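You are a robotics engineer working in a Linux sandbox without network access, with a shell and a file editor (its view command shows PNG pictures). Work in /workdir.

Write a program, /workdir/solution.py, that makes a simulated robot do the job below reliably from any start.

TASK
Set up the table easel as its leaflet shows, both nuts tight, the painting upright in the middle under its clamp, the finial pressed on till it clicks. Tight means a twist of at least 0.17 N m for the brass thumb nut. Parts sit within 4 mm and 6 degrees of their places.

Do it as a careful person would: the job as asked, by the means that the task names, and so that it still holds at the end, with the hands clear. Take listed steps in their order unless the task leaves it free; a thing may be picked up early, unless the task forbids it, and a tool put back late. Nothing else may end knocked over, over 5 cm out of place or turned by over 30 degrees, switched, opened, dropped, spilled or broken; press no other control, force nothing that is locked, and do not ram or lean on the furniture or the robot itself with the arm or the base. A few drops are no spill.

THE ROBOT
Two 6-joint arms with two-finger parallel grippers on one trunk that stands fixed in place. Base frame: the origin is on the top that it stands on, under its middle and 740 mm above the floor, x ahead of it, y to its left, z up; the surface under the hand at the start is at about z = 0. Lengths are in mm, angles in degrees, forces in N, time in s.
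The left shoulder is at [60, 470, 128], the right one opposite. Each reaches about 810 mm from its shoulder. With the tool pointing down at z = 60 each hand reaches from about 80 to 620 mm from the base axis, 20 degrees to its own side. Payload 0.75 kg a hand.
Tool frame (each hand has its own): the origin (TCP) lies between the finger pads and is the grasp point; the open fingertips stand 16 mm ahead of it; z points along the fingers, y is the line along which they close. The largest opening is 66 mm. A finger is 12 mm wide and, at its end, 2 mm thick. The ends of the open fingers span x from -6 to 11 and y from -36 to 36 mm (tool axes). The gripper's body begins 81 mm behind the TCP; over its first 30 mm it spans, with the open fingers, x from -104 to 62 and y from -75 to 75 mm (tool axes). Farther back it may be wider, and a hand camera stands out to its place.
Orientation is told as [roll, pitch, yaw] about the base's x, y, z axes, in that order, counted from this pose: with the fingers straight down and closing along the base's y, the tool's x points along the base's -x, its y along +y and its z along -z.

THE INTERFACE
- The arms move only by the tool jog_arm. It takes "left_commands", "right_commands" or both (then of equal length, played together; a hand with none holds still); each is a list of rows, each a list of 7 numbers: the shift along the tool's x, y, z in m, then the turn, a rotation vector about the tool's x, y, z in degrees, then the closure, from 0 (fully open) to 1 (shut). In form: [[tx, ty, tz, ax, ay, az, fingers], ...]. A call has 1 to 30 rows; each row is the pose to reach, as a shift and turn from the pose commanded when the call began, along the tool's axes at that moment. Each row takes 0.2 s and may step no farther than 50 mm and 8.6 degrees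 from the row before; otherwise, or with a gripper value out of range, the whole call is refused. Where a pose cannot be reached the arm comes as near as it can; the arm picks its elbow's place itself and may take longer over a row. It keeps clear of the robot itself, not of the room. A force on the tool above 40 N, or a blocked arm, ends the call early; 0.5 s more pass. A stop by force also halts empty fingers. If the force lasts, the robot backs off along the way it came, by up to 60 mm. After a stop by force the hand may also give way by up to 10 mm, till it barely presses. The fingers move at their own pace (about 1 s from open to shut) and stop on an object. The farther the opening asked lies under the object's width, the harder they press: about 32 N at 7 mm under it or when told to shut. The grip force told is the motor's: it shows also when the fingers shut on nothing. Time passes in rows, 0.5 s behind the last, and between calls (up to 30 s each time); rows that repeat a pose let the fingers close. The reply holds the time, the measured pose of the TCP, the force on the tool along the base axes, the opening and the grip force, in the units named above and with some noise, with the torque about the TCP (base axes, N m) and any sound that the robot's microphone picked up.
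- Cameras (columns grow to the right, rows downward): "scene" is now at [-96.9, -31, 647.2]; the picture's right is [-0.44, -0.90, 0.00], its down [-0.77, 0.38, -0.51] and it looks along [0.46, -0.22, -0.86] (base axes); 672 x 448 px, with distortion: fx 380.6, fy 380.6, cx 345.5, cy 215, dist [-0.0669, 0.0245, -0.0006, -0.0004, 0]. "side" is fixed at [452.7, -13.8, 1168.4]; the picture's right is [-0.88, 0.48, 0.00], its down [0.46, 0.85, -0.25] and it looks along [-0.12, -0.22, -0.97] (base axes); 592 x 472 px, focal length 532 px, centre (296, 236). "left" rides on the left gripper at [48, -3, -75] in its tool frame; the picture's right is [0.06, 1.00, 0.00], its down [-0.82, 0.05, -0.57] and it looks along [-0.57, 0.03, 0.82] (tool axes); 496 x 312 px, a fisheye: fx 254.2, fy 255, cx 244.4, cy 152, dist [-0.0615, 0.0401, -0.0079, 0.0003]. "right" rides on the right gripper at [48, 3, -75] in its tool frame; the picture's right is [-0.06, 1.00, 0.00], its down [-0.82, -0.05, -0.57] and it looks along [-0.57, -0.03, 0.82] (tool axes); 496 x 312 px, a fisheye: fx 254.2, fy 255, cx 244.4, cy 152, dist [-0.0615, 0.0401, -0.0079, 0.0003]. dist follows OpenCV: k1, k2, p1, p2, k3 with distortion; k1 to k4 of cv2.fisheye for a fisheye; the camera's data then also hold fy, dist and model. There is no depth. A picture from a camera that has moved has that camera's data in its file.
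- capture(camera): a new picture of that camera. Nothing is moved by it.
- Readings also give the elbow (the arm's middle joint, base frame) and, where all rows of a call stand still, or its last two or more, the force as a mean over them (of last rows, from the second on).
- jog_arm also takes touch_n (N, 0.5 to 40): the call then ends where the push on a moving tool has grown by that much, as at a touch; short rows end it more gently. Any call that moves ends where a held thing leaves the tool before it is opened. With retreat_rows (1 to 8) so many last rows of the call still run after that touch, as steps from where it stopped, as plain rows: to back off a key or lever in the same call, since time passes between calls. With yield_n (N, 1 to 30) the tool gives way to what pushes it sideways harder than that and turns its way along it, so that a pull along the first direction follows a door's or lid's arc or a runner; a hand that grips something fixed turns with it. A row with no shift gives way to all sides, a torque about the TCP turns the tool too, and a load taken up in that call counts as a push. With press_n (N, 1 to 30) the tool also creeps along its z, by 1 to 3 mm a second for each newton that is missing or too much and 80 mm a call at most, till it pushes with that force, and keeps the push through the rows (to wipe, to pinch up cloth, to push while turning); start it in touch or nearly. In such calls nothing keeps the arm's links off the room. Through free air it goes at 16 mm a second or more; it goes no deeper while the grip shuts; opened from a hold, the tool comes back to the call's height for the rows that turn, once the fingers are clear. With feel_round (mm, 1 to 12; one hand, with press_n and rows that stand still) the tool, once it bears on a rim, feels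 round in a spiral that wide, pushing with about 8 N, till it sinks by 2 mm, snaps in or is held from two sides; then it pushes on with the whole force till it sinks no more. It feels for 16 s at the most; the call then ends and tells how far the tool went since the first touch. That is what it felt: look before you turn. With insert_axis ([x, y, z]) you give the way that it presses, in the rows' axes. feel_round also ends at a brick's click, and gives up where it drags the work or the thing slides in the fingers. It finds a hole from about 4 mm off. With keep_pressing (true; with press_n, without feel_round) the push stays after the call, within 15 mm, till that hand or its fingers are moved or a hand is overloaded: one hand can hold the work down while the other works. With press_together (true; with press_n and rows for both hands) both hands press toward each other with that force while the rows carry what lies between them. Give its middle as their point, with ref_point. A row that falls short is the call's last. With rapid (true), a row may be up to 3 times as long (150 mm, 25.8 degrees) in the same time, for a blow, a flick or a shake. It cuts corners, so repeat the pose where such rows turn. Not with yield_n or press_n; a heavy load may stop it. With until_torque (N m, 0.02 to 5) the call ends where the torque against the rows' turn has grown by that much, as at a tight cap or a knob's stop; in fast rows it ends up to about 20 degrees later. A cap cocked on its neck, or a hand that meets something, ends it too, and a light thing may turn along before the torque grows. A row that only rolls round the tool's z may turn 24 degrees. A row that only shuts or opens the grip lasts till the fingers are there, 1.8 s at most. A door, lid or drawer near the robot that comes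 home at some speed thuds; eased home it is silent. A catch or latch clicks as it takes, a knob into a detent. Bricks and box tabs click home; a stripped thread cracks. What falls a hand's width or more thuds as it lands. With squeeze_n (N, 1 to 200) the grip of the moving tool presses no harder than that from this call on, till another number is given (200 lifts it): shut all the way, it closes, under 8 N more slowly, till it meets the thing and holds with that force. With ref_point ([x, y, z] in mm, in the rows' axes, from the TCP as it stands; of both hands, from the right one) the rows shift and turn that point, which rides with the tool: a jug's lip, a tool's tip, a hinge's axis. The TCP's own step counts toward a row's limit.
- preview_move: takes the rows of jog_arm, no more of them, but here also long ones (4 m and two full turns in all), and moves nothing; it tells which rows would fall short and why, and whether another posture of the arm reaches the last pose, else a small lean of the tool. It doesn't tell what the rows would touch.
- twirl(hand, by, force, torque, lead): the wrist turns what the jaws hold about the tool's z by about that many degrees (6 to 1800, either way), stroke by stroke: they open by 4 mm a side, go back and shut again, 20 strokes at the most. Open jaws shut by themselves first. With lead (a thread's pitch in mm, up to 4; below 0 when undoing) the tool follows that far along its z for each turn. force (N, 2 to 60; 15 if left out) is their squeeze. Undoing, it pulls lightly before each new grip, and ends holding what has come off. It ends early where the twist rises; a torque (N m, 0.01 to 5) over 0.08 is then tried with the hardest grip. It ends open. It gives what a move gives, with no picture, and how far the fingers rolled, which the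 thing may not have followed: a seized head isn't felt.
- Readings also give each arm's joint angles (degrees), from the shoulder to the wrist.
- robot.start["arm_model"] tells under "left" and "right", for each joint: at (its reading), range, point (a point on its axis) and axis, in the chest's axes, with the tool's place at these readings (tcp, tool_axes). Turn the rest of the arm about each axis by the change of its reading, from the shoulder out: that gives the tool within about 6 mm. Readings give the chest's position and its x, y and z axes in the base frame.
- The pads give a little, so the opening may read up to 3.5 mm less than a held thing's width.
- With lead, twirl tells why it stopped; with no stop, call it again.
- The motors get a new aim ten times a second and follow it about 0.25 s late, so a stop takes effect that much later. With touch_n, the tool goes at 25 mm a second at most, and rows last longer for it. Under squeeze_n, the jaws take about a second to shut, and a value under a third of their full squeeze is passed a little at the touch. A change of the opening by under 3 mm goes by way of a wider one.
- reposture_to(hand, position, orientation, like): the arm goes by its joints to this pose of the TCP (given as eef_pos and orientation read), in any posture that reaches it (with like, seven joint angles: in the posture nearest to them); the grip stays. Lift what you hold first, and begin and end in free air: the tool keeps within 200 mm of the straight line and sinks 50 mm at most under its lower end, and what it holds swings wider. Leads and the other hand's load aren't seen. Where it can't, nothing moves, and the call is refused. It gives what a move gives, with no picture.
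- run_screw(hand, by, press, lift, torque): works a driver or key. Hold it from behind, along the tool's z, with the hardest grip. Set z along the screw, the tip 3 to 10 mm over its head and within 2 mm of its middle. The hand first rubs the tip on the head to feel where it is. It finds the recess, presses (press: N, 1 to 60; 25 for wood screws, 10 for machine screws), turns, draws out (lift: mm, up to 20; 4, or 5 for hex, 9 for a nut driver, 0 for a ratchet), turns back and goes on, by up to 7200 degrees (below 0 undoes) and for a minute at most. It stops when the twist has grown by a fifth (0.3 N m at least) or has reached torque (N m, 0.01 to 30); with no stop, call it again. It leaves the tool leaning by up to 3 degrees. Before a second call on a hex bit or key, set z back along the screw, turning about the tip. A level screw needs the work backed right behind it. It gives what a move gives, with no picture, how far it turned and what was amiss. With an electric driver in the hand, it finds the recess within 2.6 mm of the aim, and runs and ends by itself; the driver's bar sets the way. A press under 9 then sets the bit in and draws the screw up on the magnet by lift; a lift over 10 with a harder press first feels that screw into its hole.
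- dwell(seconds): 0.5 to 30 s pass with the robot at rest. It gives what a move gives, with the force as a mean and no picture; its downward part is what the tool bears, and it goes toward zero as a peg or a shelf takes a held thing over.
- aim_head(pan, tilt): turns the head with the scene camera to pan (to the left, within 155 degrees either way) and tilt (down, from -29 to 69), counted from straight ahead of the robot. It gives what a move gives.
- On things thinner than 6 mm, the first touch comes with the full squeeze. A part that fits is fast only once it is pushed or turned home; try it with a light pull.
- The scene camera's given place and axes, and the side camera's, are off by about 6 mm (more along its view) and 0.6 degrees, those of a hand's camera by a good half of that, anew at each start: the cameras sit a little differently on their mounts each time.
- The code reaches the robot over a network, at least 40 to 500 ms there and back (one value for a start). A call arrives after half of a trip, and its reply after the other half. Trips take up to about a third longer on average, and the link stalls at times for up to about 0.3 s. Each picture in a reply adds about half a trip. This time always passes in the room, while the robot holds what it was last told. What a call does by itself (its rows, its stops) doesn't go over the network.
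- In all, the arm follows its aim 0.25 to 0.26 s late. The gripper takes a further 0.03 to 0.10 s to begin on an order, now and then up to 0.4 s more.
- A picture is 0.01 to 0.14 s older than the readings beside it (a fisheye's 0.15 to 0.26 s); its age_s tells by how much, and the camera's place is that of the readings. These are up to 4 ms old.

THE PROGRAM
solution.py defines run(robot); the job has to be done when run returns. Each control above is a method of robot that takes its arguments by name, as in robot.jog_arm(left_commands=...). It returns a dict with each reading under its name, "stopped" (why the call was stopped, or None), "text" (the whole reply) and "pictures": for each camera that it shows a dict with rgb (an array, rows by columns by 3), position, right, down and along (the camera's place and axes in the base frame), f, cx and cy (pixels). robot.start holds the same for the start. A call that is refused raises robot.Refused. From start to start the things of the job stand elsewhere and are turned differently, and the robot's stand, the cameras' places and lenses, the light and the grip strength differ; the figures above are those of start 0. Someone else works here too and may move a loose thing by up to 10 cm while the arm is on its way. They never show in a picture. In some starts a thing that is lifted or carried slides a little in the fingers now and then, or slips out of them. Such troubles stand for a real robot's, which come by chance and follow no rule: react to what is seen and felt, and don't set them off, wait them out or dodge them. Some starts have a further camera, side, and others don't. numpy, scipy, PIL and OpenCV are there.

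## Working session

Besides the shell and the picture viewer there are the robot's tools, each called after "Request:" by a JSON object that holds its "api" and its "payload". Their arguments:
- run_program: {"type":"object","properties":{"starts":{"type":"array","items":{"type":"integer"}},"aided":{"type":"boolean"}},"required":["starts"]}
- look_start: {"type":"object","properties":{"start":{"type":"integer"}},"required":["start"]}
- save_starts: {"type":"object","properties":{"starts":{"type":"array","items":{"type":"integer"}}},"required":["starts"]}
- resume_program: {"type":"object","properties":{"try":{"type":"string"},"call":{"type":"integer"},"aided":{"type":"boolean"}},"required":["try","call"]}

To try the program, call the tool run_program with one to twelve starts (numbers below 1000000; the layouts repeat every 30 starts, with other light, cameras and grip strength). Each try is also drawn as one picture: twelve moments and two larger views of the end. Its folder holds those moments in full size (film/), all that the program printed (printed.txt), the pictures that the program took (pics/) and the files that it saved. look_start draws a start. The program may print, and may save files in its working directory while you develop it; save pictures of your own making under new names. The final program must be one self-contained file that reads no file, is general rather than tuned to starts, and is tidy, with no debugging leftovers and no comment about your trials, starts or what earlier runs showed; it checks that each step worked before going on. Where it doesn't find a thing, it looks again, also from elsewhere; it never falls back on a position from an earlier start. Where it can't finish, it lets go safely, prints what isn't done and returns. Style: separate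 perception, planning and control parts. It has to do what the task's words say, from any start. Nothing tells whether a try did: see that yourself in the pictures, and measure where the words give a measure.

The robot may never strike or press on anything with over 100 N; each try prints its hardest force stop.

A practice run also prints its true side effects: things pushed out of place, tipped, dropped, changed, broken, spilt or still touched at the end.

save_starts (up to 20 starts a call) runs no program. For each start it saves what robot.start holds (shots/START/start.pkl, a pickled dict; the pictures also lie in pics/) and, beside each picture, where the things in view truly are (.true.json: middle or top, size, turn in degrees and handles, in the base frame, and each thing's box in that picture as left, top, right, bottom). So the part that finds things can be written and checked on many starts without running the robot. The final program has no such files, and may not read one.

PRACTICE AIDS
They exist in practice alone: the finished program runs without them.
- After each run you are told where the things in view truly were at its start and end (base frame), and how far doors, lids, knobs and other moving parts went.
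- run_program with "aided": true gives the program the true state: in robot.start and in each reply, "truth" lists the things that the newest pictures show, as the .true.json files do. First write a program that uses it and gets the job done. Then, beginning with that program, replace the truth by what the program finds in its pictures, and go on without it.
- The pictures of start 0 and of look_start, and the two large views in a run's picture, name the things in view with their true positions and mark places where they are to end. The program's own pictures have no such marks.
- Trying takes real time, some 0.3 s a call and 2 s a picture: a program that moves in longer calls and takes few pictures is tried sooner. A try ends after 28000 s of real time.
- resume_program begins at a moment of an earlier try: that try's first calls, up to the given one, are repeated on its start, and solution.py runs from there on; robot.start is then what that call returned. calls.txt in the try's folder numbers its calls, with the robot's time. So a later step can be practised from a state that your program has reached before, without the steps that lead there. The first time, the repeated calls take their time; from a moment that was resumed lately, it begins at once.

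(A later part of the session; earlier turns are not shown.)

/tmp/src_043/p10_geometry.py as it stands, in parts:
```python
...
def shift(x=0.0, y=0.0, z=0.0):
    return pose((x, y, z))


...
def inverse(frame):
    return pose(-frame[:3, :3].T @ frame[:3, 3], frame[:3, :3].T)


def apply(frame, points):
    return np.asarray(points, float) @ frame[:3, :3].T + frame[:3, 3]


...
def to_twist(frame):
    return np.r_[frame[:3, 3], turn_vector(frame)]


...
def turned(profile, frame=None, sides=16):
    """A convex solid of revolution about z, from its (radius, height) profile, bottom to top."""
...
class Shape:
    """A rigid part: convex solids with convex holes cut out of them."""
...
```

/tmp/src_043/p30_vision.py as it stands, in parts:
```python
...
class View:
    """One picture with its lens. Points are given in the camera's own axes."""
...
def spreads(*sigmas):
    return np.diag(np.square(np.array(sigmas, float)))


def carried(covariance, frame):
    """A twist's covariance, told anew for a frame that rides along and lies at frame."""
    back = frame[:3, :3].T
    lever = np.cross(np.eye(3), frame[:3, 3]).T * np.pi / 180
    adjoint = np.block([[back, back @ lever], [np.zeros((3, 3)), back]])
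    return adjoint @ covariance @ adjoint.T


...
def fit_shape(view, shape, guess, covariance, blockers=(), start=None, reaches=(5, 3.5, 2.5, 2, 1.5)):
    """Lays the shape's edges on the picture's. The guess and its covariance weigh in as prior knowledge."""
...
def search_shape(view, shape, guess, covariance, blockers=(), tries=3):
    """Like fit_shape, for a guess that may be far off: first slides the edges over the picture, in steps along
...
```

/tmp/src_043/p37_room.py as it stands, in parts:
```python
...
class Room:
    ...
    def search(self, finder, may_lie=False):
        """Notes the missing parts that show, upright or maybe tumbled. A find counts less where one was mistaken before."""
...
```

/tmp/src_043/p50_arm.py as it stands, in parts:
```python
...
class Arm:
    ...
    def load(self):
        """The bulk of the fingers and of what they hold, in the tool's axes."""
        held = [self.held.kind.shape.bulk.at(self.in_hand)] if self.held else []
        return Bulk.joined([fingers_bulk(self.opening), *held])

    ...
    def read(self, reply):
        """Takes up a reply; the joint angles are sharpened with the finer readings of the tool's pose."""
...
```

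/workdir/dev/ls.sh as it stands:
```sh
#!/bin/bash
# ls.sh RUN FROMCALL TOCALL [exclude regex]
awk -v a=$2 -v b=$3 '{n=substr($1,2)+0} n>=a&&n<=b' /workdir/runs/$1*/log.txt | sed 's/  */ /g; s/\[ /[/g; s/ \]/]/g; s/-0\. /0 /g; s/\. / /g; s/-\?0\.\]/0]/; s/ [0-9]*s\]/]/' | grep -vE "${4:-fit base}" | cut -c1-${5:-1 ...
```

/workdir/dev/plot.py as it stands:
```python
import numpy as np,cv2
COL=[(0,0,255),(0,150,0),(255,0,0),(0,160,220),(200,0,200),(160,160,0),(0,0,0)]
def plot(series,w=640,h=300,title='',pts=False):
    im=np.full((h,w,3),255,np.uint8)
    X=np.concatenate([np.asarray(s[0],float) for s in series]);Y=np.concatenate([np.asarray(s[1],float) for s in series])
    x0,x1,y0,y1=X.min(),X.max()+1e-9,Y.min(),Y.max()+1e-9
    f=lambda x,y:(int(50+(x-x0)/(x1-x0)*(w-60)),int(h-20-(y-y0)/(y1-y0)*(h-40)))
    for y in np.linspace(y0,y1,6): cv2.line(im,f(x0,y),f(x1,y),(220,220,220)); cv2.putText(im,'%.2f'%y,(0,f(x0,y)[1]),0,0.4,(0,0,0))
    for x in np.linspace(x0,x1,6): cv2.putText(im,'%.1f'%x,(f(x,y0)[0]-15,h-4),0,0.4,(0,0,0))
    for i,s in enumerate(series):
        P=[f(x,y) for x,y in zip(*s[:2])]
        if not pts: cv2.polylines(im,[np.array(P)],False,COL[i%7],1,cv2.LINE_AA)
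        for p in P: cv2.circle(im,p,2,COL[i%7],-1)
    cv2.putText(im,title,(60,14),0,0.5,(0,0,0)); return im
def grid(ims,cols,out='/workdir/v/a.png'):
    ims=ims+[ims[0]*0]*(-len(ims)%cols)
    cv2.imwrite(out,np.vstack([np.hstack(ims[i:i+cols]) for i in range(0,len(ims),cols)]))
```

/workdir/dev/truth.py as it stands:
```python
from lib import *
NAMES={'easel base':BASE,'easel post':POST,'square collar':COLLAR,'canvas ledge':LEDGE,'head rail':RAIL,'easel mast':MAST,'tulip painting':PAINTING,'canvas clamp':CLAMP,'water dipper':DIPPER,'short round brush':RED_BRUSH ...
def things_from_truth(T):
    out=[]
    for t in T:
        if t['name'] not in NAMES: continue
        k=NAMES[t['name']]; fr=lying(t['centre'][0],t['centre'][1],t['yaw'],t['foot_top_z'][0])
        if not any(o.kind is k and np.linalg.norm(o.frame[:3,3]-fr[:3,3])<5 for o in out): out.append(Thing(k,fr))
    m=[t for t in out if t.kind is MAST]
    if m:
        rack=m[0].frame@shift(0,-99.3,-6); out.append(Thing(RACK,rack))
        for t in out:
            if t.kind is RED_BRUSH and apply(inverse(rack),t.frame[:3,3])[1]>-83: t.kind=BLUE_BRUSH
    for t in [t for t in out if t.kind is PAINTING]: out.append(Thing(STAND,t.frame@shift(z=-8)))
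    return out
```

```bash
cd /workdir && dev/ls.sh 043_start129 875 893; python3 dev/dx.py 3 1.5 043_start129:723:330,280,340,260 043_start129:730:330,280,340,260 043_start129:p730:330,280,340,260 043_start129:p854:330,280,340,260 043_start129:858:330,280,340,260 043_start129:p858:330,280,340,260
```

```text
[880] push -4.0 -> [0 0.8 -4.7] F [-2 -2 -3.]
[881] reply jog_arm heard: snap
[881] push -6.5 -> [-0.4 0.3 -6.4] F [5 2 8.]
[882] fit finial 0.68/26 [0.1 -0.1 0.3 0.8 -0.2 0]
[882] fit finial 0.64/23 [0.3 1.1 0.7 1.7 -0.4 0]
[886] fit finial 0.69/35 [-0.8 0.1 2.1 0.1 -0.4 0]
[886] SEATED 2.09
[886] == checkpoint 12
[886] STEP 12 dipper
[886] work dipper [462 -408 0] right cost 2.43 tilt 15 w 40 open 58.0 
[888] fit dipper 0.82/105 [-0.6 -0.5 0.1 0 0 0]
[888] confirm dipper True colour 0.94 [461 -408.] 0
[888] work dipper [461 -408 0] right cost 1.75 tilt 15 w 40 open 58.0 
[890] fit dipper 0.88/107 [0.1 -0.1 0.4 0.1 0 0]
[890] confirm dipper True colour 0.89 [461 -408.] 0
```

View /workdir/v/a.png

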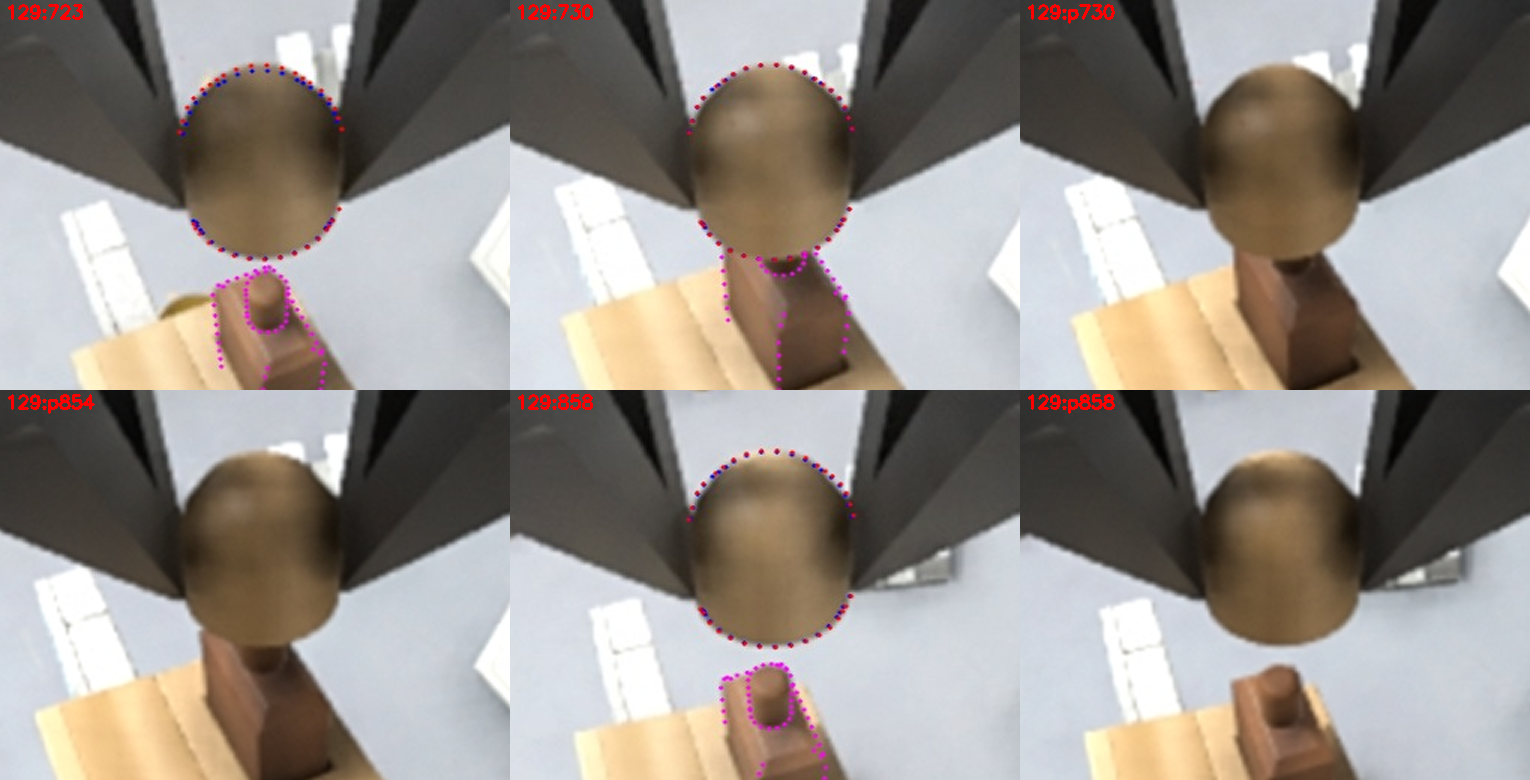

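```bash
cd /workdir && cat > /tmp/q.py <<'EOF'
import glob,re,collections,numpy as np
B=collections.defaultdict(list)
for d in sorted(glob.glob('/workdir/runs/04[23]_*')):
    step=None; prev=[]
    for l in open(d+'/log.txt'):
        l=re.sub(r' +',' ',l).replace('[ ','[')
        if ' STEP ' in l: step=l.split('STEP ')[1].split(' ',1)[1].strip()
        if 'SLIPPED' in l: print(d[-3:],step,l.split()[0],l.split('SLIPPED')[1].strip(),[re.search(r'\d\.\d\d/\d+',p)[0] for p in prev[-2:]])
        if ' fit ' in l: prev.append(l)
        m=re.search(r'push -4.0 -> \[(.*?)\]',l)
        if m:
            z=float(m[1].split()[2])
            if z>-1.8: B[step.split()[-1]].append((d[-3:],z))
for k,v in B.items():
    g=collections.defaultdict(list)
    for r,z in v: g[r].append(z)
    print(k,{r:(len(z),round(float(np.median(z)),1)) for r,z in g.items()})
EOF
python3 /tmp/q.py
```

```text
124 head rail [241 [-0.3 -0. 1.2 0. -14.2 -0.5] ['0.48/83', '0.82/144']
125 ledge [161 [0.3 -0.1 9.1 -0.1 0.4 -0.1] ['0.31/123', '0.80/309']
125 mast [469 [-2.8 -0.1 4.3 0.2 0.3 0.1] ['0.53/65', '0.80/97']
129 head rail [236 [-0.2 0. 0. 0.6 -11.9 -0. ] ['0.49/91', '0.75/141']
129 finial [723 [0.7 0.1 -2.7 -0.1 3.4 0. ] ['0.58/21', '0.86/32']
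130 head rail [290 [-0. -0. -0.9 0. -14.5 -0.2] ['0.52/97', '0.87/167']
130 clamp [633 [4.3 -0. 6.1 -0.2 -15.2 0.4] ['0.27/44', '0.82/134']
130 dipper [725 [-1.2 0.1 5.3 -0.3 1.1 -0.1] ['0.32/44', '0.47/69']
130 dipper [733 [-1.2 0.1 4.3 0.3 0.4 0.1] ['0.45/62', '0.72/103']
130 blue brush [834 [-0.5 -0.2 2.4 0.4 -12.6 0.4] ['0.56/70', '0.84/103']
138 left post [51 [1.2 -0.6 2.7 2.1 10.4 1.4] ['0.53/60', '0.72/63']
138 right post [84 [0.4 0. 4. 0.3 0.7 0.2] ['0.62/97', '0.80/126']
138 head rail [250 [-0.5 -0. 0.4 0.7 -13.7 -0.6] ['0.42/74', '0.76/134']
138 finial [643 [1.1 -0.1 -3.4 0. 3.7 -0. ] ['0.33/11', '0.86/30']
147 finial [532 [0.7 0. -1.7 -0. 2.9 0. ] ['0.53/19', '0.78/28']
rail {'121': (1, -0.9), '124': (6, -0.1), '129': (6, -0.4), '130': (4, -1.0), '133': (1, -1.1), '138': (3, -0.7), '139': (1, -1.5)}
ledge {'124': (1, -0.5), '138': (2, -0.4), '146': (1, 0.1)}
nut {'129': (1, -0.5)}
mast {'129': (11, -0.1)}
finial {'129': (27, 3.0), '130': (1, -0.6), '138': (1, 3.1)}
post {'130': (7, -0.7), '147': (1, 0.3)}
brush {'130': (7, 0.0)}
painting {'133': (2, -0.9), '138': (1, 1.4)}
```

```bash
cd /workdir && cat > dev/t_fin.py <<'EOF'
import sys; sys.path.insert(0,'/workdir/dev')
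from lib import *
import lib as L, glob
F=[]
for d in sorted(glob.glob('/workdir/runs/04[23]_*')):
    fs=[f for f in pickle.load(open(d+'/fits.pkl','rb')) if f['kind']=='finial' and f['fit'][3]>8]
    seen=set(); held=0
    for f in fs:
        if f['n'] in seen: continue
        seen.add(f['n']); dist=np.linalg.norm(f['guess'][:3,3])
        if dist<115:
            held+=1
            if held>1: continue
        if dist<190: F.append((d[-3:],f,dist))
kinds={k.name:k for k in vars(L).values() if isinstance(k,Kind)}
V=[View(f['pic']) for _,f,_ in F]
def test(profile,show=False):
    sh=Shape([turned(profile)]); out=[]
    for (r,f,dist),v in zip(F,V):
        bl=[(FINGERS[a] if isinstance(a,int) else kinds[a].shape,b) for a,b in f['blockers'] if isinstance(a,int) or a in kinds]
        fit=fit_shape(v,sh,f['guess'],f['cov'],bl); out.append((dist<115,fit.share,fit.count,*to_twist(inverse(f['guess'])@fit.frame)[:3]))
    o=np.array(out); h=o[:,0]>0
    return 'held %d share %.2f dz %.2f | table %d share %.2f'%(h.sum(),o[h,1].mean(),o[h,5].mean(),(~h).sum(),o[~h,1].mean())
def prof(r,zc,top,foot=10,ch=3):
    return [(foot,0),(r,ch),(r,zc)]+[(r*np.cos(a),zc+(top-zc)*np.sin(a)) for a in np.radians([20,40,60,80])]
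print('old',test([(10, 0), (11, 3), (11, 11), (9.6, 15.6), (6.4, 19.1), (2, 21)]))
for r,zc,top,foot,ch in ((11,11,22,10,3),(11,11,22,10.9,1),(11,12,23,10.9,1),(11,13,22,10.9,1),(11,13,24,10.9,1),(11.3,11,22,11.2,1),(11.3,12,23,10,2),(11.5,11,22.5,11.4,1)):
    print(r,zc,top,foot,ch,test(prof(r,zc,top,foot,ch)))
EOF
python3 dev/t_fin.py; grep -h -o '"wooden finial"[^}]*' shots/0/*.true.json shots/0/pics/*.true.json 2>/dev/null | head -1; python3 - <<'EOF'
import json,glob
f=glob.glob('/workdir/shots/0/**/*scene*.true.json',recursive=True)[0]
d=json.load(open(f)); d=d if isinstance(d,list) else d.get('things',d)
print([x for x in d if 'finial' in str(x)])
EOF
```

```text
old held 8 share 0.67 dz 0.16 | table 25 share 0.75
11 11 22 10 3 held 8 share 0.77 dz 0.06 | table 25 share 0.82
11 11 22 10.9 1 held 8 share 0.85 dz 0.10 | table 25 share 0.86
11 12 23 10.9 1 held 8 share 0.81 dz -0.15 | table 25 share 0.80
11 13 22 10.9 1 held 8 share 0.72 dz -0.07 | table 25 share 0.80
11 13 24 10.9 1 held 8 share 0.66 dz -0.18 | table 25 share 0.69
11.3 11 22 11.2 1 held 8 share 0.81 dz -0.04 | table 25 share 0.77
11.3 12 23 10 2 held 8 share 0.76 dz -0.25 | table 25 share 0.74
11.5 11 22.5 11.4 1 held 8 share 0.69 dz -0.09 | table 25 share 0.73
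"wooden finial", "centre": [341.0, -493.0, 11.0], "size": [22.0, 22.0, 21.0], "yaw": 0.0, "tilt": 0, "foot_top_z": [0.0, 21.0]
[{'name': 'wooden finial', 'centre': [341.0, -493.0, 11.0], 'size': [22.0, 22.0, 21.0], 'yaw': 0.0, 'tilt': 0, 'foot_top_z': [0.0, 21.0], 'box': [440, 124, 451, 136]}]
```

```bash
cd /workdir && python3 - <<'EOF'
s=open('dev/t_fin.py').read()
s=s[:s.index("print('old'")]+'''
def prof(r,zc,top,angles=(20,40,60,80)): return [(r,0),(r,zc)]+[(r*np.cos(a),zc+(top-zc)*np.sin(a)) for a in np.radians(angles)]
for r,zc,top in ((11,10,21),(11,11,21),(11,11,22),(11,12,21),(11,10.5,21.5),(10.8,11,22),(11.15,10.5,21.5)):
    print(r,zc,top,test(prof(r,zc,top)),'||',test(prof(r,zc,top,(15,30,45,60,75,88))))
'''
open('dev/t_fin.py','w').write(s)
EOF
python3 dev/t_fin.py; cat > /tmp/q.py <<'EOF'
import glob,pickle,collections,numpy as np
S=collections.defaultdict(list)
for d in sorted(glob.glob('/workdir/runs/04[23]_*')):
    seen=set()
    for f in pickle.load(open(d+'/fits.pkl','rb')):
        if (f['n'],f['kind']) in seen or f['fit'][3]<12: continue
        seen.add((f['n'],f['kind'])); S[f['kind']].append(f['fit'][2])
for k,v in S.items(): print(k,len(v),np.percentile(v,[5,25,50,75]).round(2))
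EOF
python3 /tmp/q.py
```

```text
11 10 21 held 8 share 0.84 dz 0.30 | table 25 share 0.88 || held 8 share 0.85 dz 0.29 | table 25 share 0.87
11 11 21 held 8 share 0.86 dz 0.19 | table 25 share 0.86 || held 8 share 0.84 dz 0.18 | table 25 share 0.85
11 11 22 held 8 share 0.86 dz 0.10 | table 25 share 0.85 || held 8 share 0.85 dz 0.06 | table 25 share 0.86
11 12 21 held 8 share 0.83 dz 0.10 | table 25 share 0.84 || held 8 share 0.82 dz 0.10 | table 25 share 0.84
11 10.5 21.5 held 8 share 0.88 dz 0.20 | table 25 share 0.87 || held 8 share 0.88 dz 0.18 | table 25 share 0.87
10.8 11 22 held 8 share 0.86 dz 0.18 | table 25 share 0.90 || held 8 share 0.87 dz 0.15 | table 25 share 0.91
11.15 10.5 21.5 held 8 share 0.86 dz 0.12 | table 25 share 0.83 || held 8 share 0.85 dz 0.10 | table 25 share 0.82
fingers 123 [0.89 0.94 0.96 0.97]
base 497 [0.76 0.85 0.9  0.95]
rack 79 [0.73 0.87 0.98 1.  ]
stand 19 [0.59 0.74 0.89 0.93]
painting 67 [0.74 0.82 0.86 0.9 ]
ledge 113 [0.7  0.78 0.81 0.83]
head rail 133 [0.56 0.77 0.84 0.87]
collar 137 [0.67 0.78 0.82 0.87]
red brush 103 [0.53 0.76 0.82 0.9 ]
post 213 [0.7  0.79 0.84 0.88]
dipper 68 [0.69 0.8  0.85 0.88]
nut 323 [0.69 0.74 0.79 0.84]
clamp 88 [0.73 0.79 0.83 0.86]
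mast 127 [0.54 0.68 0.77 0.82]
leaflet 6 [1. 1. 1. 1.]
finial 91 [0.54 0.64 0.75 0.84]
```

```bash
cd /workdir && dev/ls.sh 043_start133 484 492 zzz; echo; dev/ls.sh 043_start124 84 90 | grep -E "confirm col|find col|SETB|work"; dev/ls.sh 043_start133 123 130 | grep -E "confirm col|find col|SETB|work"; echo; dev/ls.sh 043_start138 383 400 "fit " 140; echo; dev/ls.sh 043_start130 716 735 zzz | head -30
```

```text
[487] fit painting 0.98/141 [-0.1 0.3 -0.4 0.1 0 -0.2]
[487] fit painting 0.99/146 [-0.6 0.3 -2.7 0.1 -0.1 -0.2]
[487] fit base 0.83/59 [0.6 -2.8 0.2 -0.2 0 -0.2]
[487] fit base 0.83/58 [0.6 -3 0.1 0 0 -0.2]
[487] SETBACK the easel isn't where it was seen
[490] fit base 0.92/309 [0 -1.5 -0.4 -0.1 0.1 -0.2]
[490] confirm base True colour 0.96 [259 -159.] -89
[490] fit red brush 0.98/111 [-0.4 2.7 0 0 0 0.1]
[490] confirm blue brush True colour 0.46 [204 -344.] -96
[492] fit painting 0.97/138 [-0.1 0.3 -0.4 0.1 0 -0.3]
[492] fit painting 0.97/145 [-0.5 0.1 -2.7 0 -0.2 -0.1]
[492] fit base 0.83/63 [0.6 -0.9 0.1 -0.1 0 -0.1]
[492] fit ledge 0.84/59 [-0.1 1.1 0 -0.8 0.3 0.2]

[84] confirm collar True colour 1.00 [388 17.] 34
[84] work collar [388 17 0] right cost 5.23 tilt -15 w 26 open 44.0 
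[86] confirm collar False colour 0.00 [388 17.] 34
[86] SETBACK the collar isn't where it was seen
[88] find collar 1.04 [373 -36 0] 47 up [0 0 1.]
[88] find collar 1.04 [364 -27 13.] 47 up [0 1 0]
[125] confirm collar False colour 0.19 [376 -115.] 1
[125] SETBACK the collar isn't where it was seen

[383] confirm nut True colour 1.00 [192 -487.] 0
[390] picked 22.7 q [-10 -3 144 2 66 3.]
[392] SETBACK no free way was found
[396] brought; release 0.0 q [18 -3 103 29 75 123.]
[400] push -4.0 -> [-1.2 -1.4 -4.1] F [-2 -1 -1.]

[717] picked 38.8 q [14 14 113 -19 53 -87.]
[722] fit dipper 0.40/48 [-0.2 -2.5 -0.2 -0.3 1.5 0]
[722] fit dipper 0.38/51 [0.5 -3 -0.2 -1.1 0.3 0]
[722] SETBACK the dipper wasn't seen in the fingers
[725] fit dipper 0.32/44 [1.2 -3.4 0.3 -1.5 -0.5 0]
[725] fit dipper 0.47/69 [0.1 -0.8 -5.4 -1.2 -0.1 0]
[725] SLIPPED [-1.2 0.1 5.3 -0.3 1.1 -0.1]
[725] fit base 0.94/117 [-0.8 -0.4 -0.2 0 0 -0.1]
[726] brought; release 0.0 q [66 26 86 -13 75 -59.]
[731] push -4.0 -> [-0.8 -0.5 -3.1] F [-1 1 8.]
[732] push -6.5 -> [-0.3 0.2 -3.6] F [0 2 10]
[733] fit dipper 0.45/62 [0.6 -0.2 0.3 -0.2 -1.2 0]
[733] fit dipper 0.72/103 [0.2 -0.1 -4.5 -0.3 -0.5 0]
[733] SLIPPED [-1.2 0.1 4.3 0.3 0.4 0.1]
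[734] push -2.5 -> [0.1 0.3 1.9] F [-1 -1 11.]
[735] fit dipper 0.83/121 [0.1 0 -0.7 -0.1 0 0]
[735] fit dipper 0.87/123 [0.1 0 -1 -0.2 0 0]
```

```bash
cd /workdir && dev/ls.sh 043_start133 474 484 zzz | cut -c1-90 | grep -E "base|SETB"; dev/ls.sh 043_start124 86 104 "zzz" | grep -E "collar|SETB"; python3 dev/dx.py 2 0.6 043_start124:84 043_start124:88 043_start130:722 043_start130:725
```

```text
[86] fit collar 0.00/0 [0 0 0 0 0 0]
[86] confirm collar False colour 0.00 [388 17.] 34
[86] SETBACK the collar isn't where it was seen
[88] find collar 1.04 [373 -36 0] 47 up [0 0 1.]
[88] find collar 1.04 [364 -27 13.] 47 up [0 1 0]
[92] find collar 1.4 [374 -36 0] 49 up [0 0 1.]
[92] find collar 1.33 [381 -42 13.] -130 up [0 1 0]
[92] work collar [446 -142 0] right cost 6.72 tilt 0 w 26 open 44.0 
[94] fit collar 0.90/142 [-0.2 0.9 0.1 0 0 0.9]
[94] confirm collar True colour 0.47 [445 -142.] 65
[94] work collar [445 -142 0] right cost 6.2 tilt 0 w 26 open 44.0 
[96] fit collar 0.87/142 [-0.4 0.1 0.1 0 0 0]
[96] confirm collar True colour 0.78 [445 -142.] 65
[104] fit collar 0.70/113 [0.1 -0.2 -1.6 -0.4 -0.2 -0.2]
[104] fit collar 0.83/126 [-0.1 -0.9 -2.8 -0.5 -0.1 -0.4]
```

View /workdir/v/a.png

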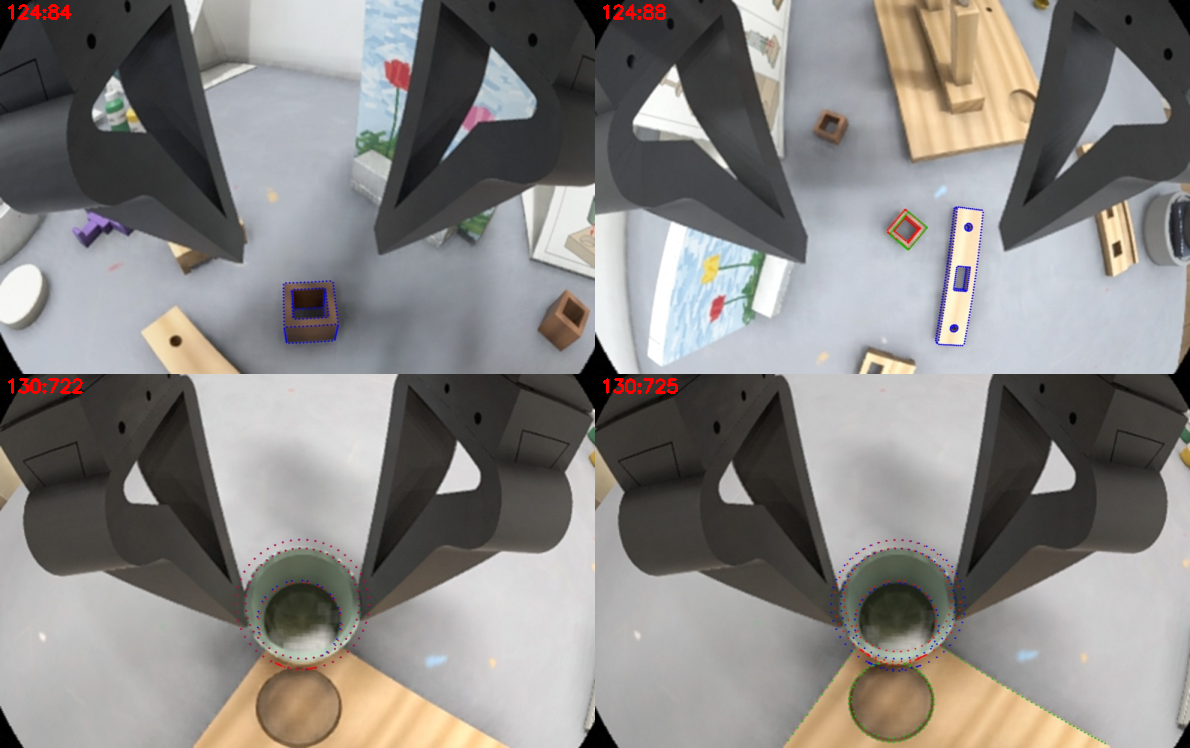

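```bash
cd /workdir && for r in 121 124 125 129 130 133 138 147; do echo "== $r"; awk '/STEP 9 /,/STEP 10 /' runs/043_start$r/log.txt | sed 's/  */ /g; s/\[ /[/g; s/ \]/]/g; s/-0\. /0 /g; s/\. / /g' | grep -E "work|push|fit painting|SEATED" | tail -7 | cut -c1-90 | grep -vE "work"; done; ls runs/043_start124 | grep -v dbg
```

```text
== 121
[498 884s] fit painting 0.85/122 [1.3 1.1 -0.8 0.6 -0.5 -0.]
[498 884s] fit painting 0.88/127 [0.4 -0.4 -2.6 -0.1 -0.5 0.1]
[499 887s] push -2.5 -> [-2.2 -1.4 -0.1] F [1 0 4.]
[500 887s] fit painting 0.86/124 [4 0.4 -1.7 0.3 -1.6 0.1]
[500 887s] fit painting 0.85/126 [2.6 -0.7 -2.8 -0.2 -1.4 0.1]
[504 898s] fit painting 0.81/148 [-1 1 -0.9 -0.9 -0.5 0.1]
[504 898s] SEATED -0.91
== 124
[558 911s] fit painting 0.80/137 [1.7 -1.7 -0.7 -0.8 -0.9 -0.3]
[558 911s] fit painting 0.80/136 [5.7 -1.5 -2.2 -0.7 -3.1 -0.3]
[559 914s] push -2.5 -> [-0.4 -0.8 -0.9] F [3 0 5.]
[560 914s] fit painting 0.74/129 [-0.7 -1.7 0.4 -0.8 -0.1 -0.3]
[560 914s] fit painting 0.79/136 [-1.2 0.1 1.5 0 0.1 -0.1]
[564 922s] fit painting 0.83/169 [0 0.7 -0.9 -0.8 0 0.2]
[564 922s] SEATED -0.89
== 125
[527 1151s] fit painting 0.72/113 [19 1 -6.9 0.3 -8.2 -0.8]
[527 1151s] fit painting 0.80/127 [2.3 -0.3 -2.8 -0.1 -1.4 0.2]
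[528 1153s] push -2.5 -> [-2.3 -0.8 -0.2] F [2 0 3.]
[529 1153s] fit painting 0.81/129 [21.9 -0.6 -7.8 -0.3 -9.5 -0.6]
[529 1153s] fit painting 0.86/140 [3.5 -1.7 -3.2 -0.6 -1.9 0.3]
[533 1161s] fit painting 0.92/216 [-0.3 0.4 0.3 -0.4 -0.3 -0.1]
[533 1161s] SEATED 0.3
== 129
[662 1210s] fit painting 0.89/144 [2.1 -1 -1.6 -0.4 -0.7 0.2]
[662 1210s] fit painting 0.88/145 [-5.5 -0.8 0.3 -0.3 2.2 0.2]
[663 1212s] push -2.5 -> [0.7 -2.4 0.4] F [3 1 4.]
[664 1212s] fit painting 0.82/131 [2.8 -1.6 -1.8 -0.6 -1 0.2]
[664 1212s] fit painting 0.87/142 [-1.8 -0.4 -1.8 -0.2 0.7 -0.1]
[668 1223s] fit painting 0.63/78 [-0.8 0.7 -0.8 -1.1 -1 0.4]
[668 1223s] SEATED -0.77
== 130
[590 1027s] fit painting 0.82/126 [-6.8 -0.6 -2.7 -0.2 2.9 -0.1]
[590 1027s] fit painting 0.93/136 [2.1 0.2 -3.2 0.1 -0.6 -0.1]
[591 1029s] push -2.5 -> [0.9 -2 -0.] F [3 -4 2.]
[592 1029s] fit painting 0.80/116 [-8.1 -0.9 -3.3 -0.3 3.4 -0.1]
[592 1029s] fit painting 0.90/129 [1.9 0.2 -3.2 0 -0.6 0.2]
[596 1040s] fit painting 0.81/224 [0.7 0.3 0.1 -1 -0.2 0.3]
[596 1040s] SEATED 0.12
== 133
[509 930s] fit painting 0.92/132 [4 -0.5 -1.7 -0.2 -1.7 -0.3]
[509 930s] fit painting 0.94/134 [-1.6 0.3 -1.4 0.1 0.4 0.]
[510 932s] push -2.5 -> [-0.7 -1.8 -1.1] F [2 0 4.]
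[511 932s] fit painting 0.88/127 [5.1 -0.9 -2.1 -0.4 -2.2 -0.4]
[511 932s] fit painting 0.92/135 [0.6 -0.4 -2.5 -0.2 -0.6 -0.1]
[515 941s] fit painting 0.96/197 [-0.5 0.8 1 -0.2 -0.5 -0.7]
[515 941s] SEATED 0.96
== 138
[572 1065s] fit painting 0.87/158 [-14.1 0.1 -6.3 0 5.6 0.5]
[572 1065s] fit painting 0.93/162 [0.6 -0.1 -2.5 0.1 0.4 -0.]
[573 1067s] push -2.5 -> [2.6 -2 1.8] F [2 -2 0.]
[574 1067s] fit painting 0.89/167 [-14.1 0.1 -6.3 -0.1 5.6 0.5]
[574 1067s] fit painting 0.94/173 [1 -0.1 -2.4 0 0.2 -0.]
[578 1074s] fit painting 0.87/155 [1 -0.4 -0.6 -1.2 0.4 0.8]
[578 1074s] SEATED -0.57
== 147
[462 780s] fit painting 0.87/152 [-5.8 0.7 -2.1 0.4 2.7 -0.1]
[462 780s] fit painting 0.89/159 [0.3 -0.3 -2.2 0 0.4 -0.1]
[463 782s] push -2.5 -> [-0.5 -0.7 -0.3] F [2 -3 -1.]
[464 782s] fit painting 0.87/151 [-5.5 0.8 -2 0.4 2.5 -0.1]
[464 782s] fit painting 0.90/156 [1.8 0 -1.6 0 -0.2 0.]
[468 790s] fit painting 0.92/187 [0.4 0.8 0.1 -0.2 -1.2 -0.]
[468 790s] SEATED 0.14
calls.txt
ck_0.pkl
ck_1.pkl
ck_10.pkl
ck_11.pkl
ck_12.pkl
ck_13.pkl
ck_14.pkl
ck_2.pkl
ck_3.pkl
ck_4.pkl
ck_5.pkl
ck_6.pkl
ck_7.pkl
ck_8.pkl
ck_9.pkl
film
film.png
fits.pkl
jogs.pkl
log.txt
looks.pkl
pics
printed.txt
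solution.py
```

```bash
cd /workdir && cat > /tmp/q.py <<'EOF'
import sys; sys.path.insert(0,'/workdir/dev')
from lib import *
import lib as L, glob
kinds={k.name:k for k in vars(L).values() if isinstance(k,Kind)}
for d in sorted(glob.glob('/workdir/runs/043_*')):
    F=pickle.load(open(d+'/fits.pkl','rb'))
    fs=[f for f in F if f['kind']=='painting' and abs(f['cov'][2,2]-81)<3]
    for f in fs:
        v=View(f['pic']); bl=[(FINGERS[a] if isinstance(a,int) else kinds[a].shape,b) for a,b in f['blockers']]
        b=[g for g in F if g['n']==f['n'] and g['kind']=='base'][-1]
        nominal=b['fit'][0]@STEPS[9].place
        fit=search_shape(v,PAINTING.shape,nominal,spreads(5,1,4,2,2,2),bl,6)
        o=inverse(nominal)@fit.frame
        print(d[-3:],f['n'],'%.2f/%d'%fit[2:],'foot',to_twist(o).round(1),'mid x %.1f'%apply(o,(0,0,75))[0],'sd %.1f'%np.sqrt(carried(fit.covariance,shift(z=75))[0,0]),'seat-nom',to_twist(inverse(nominal)@f['guess'])[:3].round(1),'base %.2f/%d'%b['fit'][2:],'eye',inverse(nominal)[:3,3].round())
EOF
python3 /tmp/q.py
```

```text
121 504 0.81/149 foot [-1.4  1.2 -0.4 -1.8 -0.1  0. ] mid x -1.4 sd 0.2 seat-nom [-0.2  0.5  0.4] base 0.94/189 eye [   3. -194.  210.]
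124 564 0.80/163 foot [-0.1  1.  -0.5 -1.7  0.2  0.3] mid x 0.1 sd 0.2 seat-nom [-0.   0.9  0.4] base 0.93/141 eye [  -7. -148.  248.]
125 533 0.93/218 foot [-0.5  0.2  0.3 -0.7  0.1 -0.4] mid x -0.3 sd 0.6 seat-nom [ 0.  -0.1  0.2] base 0.86/185 eye [138.  19. 260.]
129 668 0.67/84 foot [-1.7  0.7 -0.8 -1.5 -0.7 -0.8] mid x -2.7 sd 0.6 seat-nom [-0.1  0.4  0.3] base 0.96/200 eye [  11. -132.  190.]
130 596 0.80/191 foot [ 0.8  0.4 -0.4 -1.   0.2  0.6] mid x 1.1 sd 0.8 seat-nom [-0.6 -0.4  0. ] base 0.73/85 eye [-141. -107.  228.]
133 515 0.97/195 foot [-2.9  0.4 -0.4 -1.5  0.6 -0.6] mid x -2.2 sd 1.5 seat-nom [0.6 0.3 0.3] base 0.89/178 eye [138.  28. 264.]
138 578 0.87/155 foot [ 1.3  0.2 -0.5 -2.   0.3  0.7] mid x 1.7 sd 0.6 seat-nom [0.1 0.7 0.2] base 0.94/225 eye [-116. -114.  232.]
147 468 0.96/193 foot [ 3.3  0.9 -0.8 -0.4 -1.3  0.1] mid x 1.6 sd 1.8 seat-nom [0.7 0.1 0.2] base 0.91/195 eye [-146.    3.  257.]
```

```bash
cd /workdir && cat > /tmp/q.py <<'EOF'
import sys; sys.path.insert(0,'/workdir/dev')
from lib import *
import lib as L, glob
kinds={k.name:k for k in vars(L).values() if isinstance(k,Kind)}
for d in sorted(glob.glob('/workdir/runs/043_*')):
    F=pickle.load(open(d+'/fits.pkl','rb'))
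    fs=[f for f in F if f['kind']=='painting' and abs(f['cov'][2,2]-81)<3]
    if not fs: continue
    out=[]
    for b in [g for g in F if g['n']>=fs[-1]['n'] and g['kind']=='base' and g['fit'][3]>100]:
        v=View(b['pic']); bl=[(FINGERS[a] if isinstance(a,int) else kinds[a].shape,x) for a,x in b['blockers'] if a!='painting']+[(BASE.shape,b['fit'][0])]
        nominal=b['fit'][0]@STEPS[9].place
        fit=search_shape(v,PAINTING.shape,nominal,spreads(5,1,0.6,1.5,0.4,1),bl,6)
        o=inverse(nominal)@fit.frame; sd=np.sqrt(carried(fit.covariance,shift(z=75))[0,0])
        if sd<0.8 and fit.share>.7: out.append('%d:%.1f'%(b['n'],apply(o,(0,0,75))[0]))
    print(d[-3:],*out[:12])
EOF
python3 /tmp/q.py
```

```text
121 504:-1.5 513:0.1 566:-1.2 589:-1.2 626:-1.4 661:-0.7 665:-0.7 669:-0.5 673:-0.5
124 564:0.1 586:0.4 588:1.2 645:0.5 749:-0.2 753:-0.1 757:-0.1 761:-0.5
125 533:-0.5 616:-0.0 665:-0.3 679:-0.2
129 698:-2.1 886:-2.0 950:-2.3 954:-2.5 958:-2.6 962:-2.7 966:-2.8 970:-3.0
130 709:1.7
133 515:-1.3 518:-1.1 522:-0.9 581:-1.1 594:-0.6 643:-1.5 655:-0.1
138 578:1.8 658:1.1 691:1.1
147 514:2.1 538:1.5 571:1.9 575:0.5 604:1.6 608:1.5 612:1.5 616:1.4
```

```bash
cd /workdir && for r in 121 130 124; do echo == $r; sed -n '/calibrated/,/missing/p' runs/043_start$r/log.txt | grep -E "fit fingers|missing|confirm" | sed 's/  */ /g' | cut -c1-100 | head -24| grep -v confirm; done; cat dev/t_plan.py
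```

```text
== 121
[20 49s] fit fingers 0.00/0 [0. 0. 0. 0. 0. 0.]
[22 55s] fit fingers 0.00/0 [-0. 0. 0. 0. 0. 0.]
[24 63s] fit fingers 0.00/0 [0. 0. 0. 0. 0. 0.]
[26 68s] fit fingers 0.00/0 [0. 0. 0. 0. 0. 0.]
[28 72s] fit fingers 0.75/122 [ -0. -16.5 0. -0. -0. -0.1]
[28 72s] missing [] rough [] wall -640.0 25.0
== 130
[21 58s] fit fingers 0.00/0 [0. 0. 0. 0. 0. 0.]
[23 65s] fit fingers 1.00/15 [-0. -0.9 0. -0. -0. -0.1]
[25 70s] fit fingers 0.00/0 [0. 0. 0. 0. 0. 0.]
[28 82s] fit fingers 0.00/0 [0. 0. 0. 0. 0. 0.]
[30 87s] fit fingers 0.59/107 [ 0. 3. -0. 0. -0. -0.8]
[32 93s] fit fingers 0.00/0 [-0. 0. 0. 0. 0. 0.]
[32 93s] missing [] rough ['leaflet', 'ledge'] wall -609.0 25.0
== 124
[20 55s] fit fingers 0.00/0 [0. 0. 0. 0. 0. 0.]
[22 62s] fit fingers 0.00/0 [ 0. -0. 0. 0. 0. 0.]
[24 67s] fit fingers 0.95/126 [ 0. -3.9 0. -0. -0. -1.9]
[30 81s] missing [] rough [] wall -658.0 8.0
import sys,time; sys.path.insert(0,'/workdir/dev')
from lib import *
from truth import things_from_truth
class FA:
    def __init__(s,side,off): s.side,s.offsets,s.guard_error,s.held,s.joints=side,off,-1,None,PARKED; s.tool=tool_at(side,PARKED)
rng=np.random.default_rng(int(os.environ.get('SEED',0))); N=float(os.environ.get('NOISE',0))
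for s in map(int,sys.argv[1:]) if len(sys.argv)>1 else range(30):
    room=Room(); room.things=things_from_truth(C.truth(s)); base=room.of_kind(BASE)[0]; base.step=BASE_STEP; room.easel['base']=base; out=[]; t0=time.time()
    room.wall,room.wall_margin=lying(250,-598 if s%30 in (10,13,14,16,17,23,24,28) else -645,0),8
    arms={k:FA(k,N*rng.normal(size=6)*[.5,.5,.5,2.5,2.5,2.5]) for k in SIDES}
    for st in STEPS:
        seat=seat_for(st,room.easel); th=None
        for _ in range(5):
            if not [t for t in room.of_kind(st.kind) if t.step is None]: out.append('?'); break
            p=choose_work(arms,room,st)
            if p.cost==np.inf: out.append('%s:NONE'%st.kind.name[:3]); th=[t for t in room.of_kind(st.kind) if t.step is None][0]; break
            g=p.grasp.tool; tilt=np.degrees(np.arctan2(g[2,0],-g[2,2])); th=p.thing; narrow=p.opening<min(p.grasp.width+10,66)
            if p.cost>7 and (st.kind not in (COLLAR,LEDGE) or p.cost>10) or p.side=='left' or narrow or p.spot is not None or st.kind in (PAINTING,NUT) and tilt<-14:
                if not(st.kind is CLAMP and p.cost<11): out.append('%s%s%s%s:%.1f/%d'%(th.kind.name[:3],'(L)'*(p.side=='left'),'(R)'*(p.spot is not None),'(narrow)'*narrow,p.cost,round(tilt)))
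            if p.spot is None: break
            th.frame=p.spot
        if th is None: th=Thing(st.kind,seat); room.things.append(th)
        th.frame=seat; room.attach(th,st)
    print(s,' '.join(out),'%.0fs'%(time.time()-t0),flush=True)
```

```bash
cd /workdir && python3 dev/dx.py 2 0.7 043_start121:28 043_start130:30
```

```text
(no output)
```

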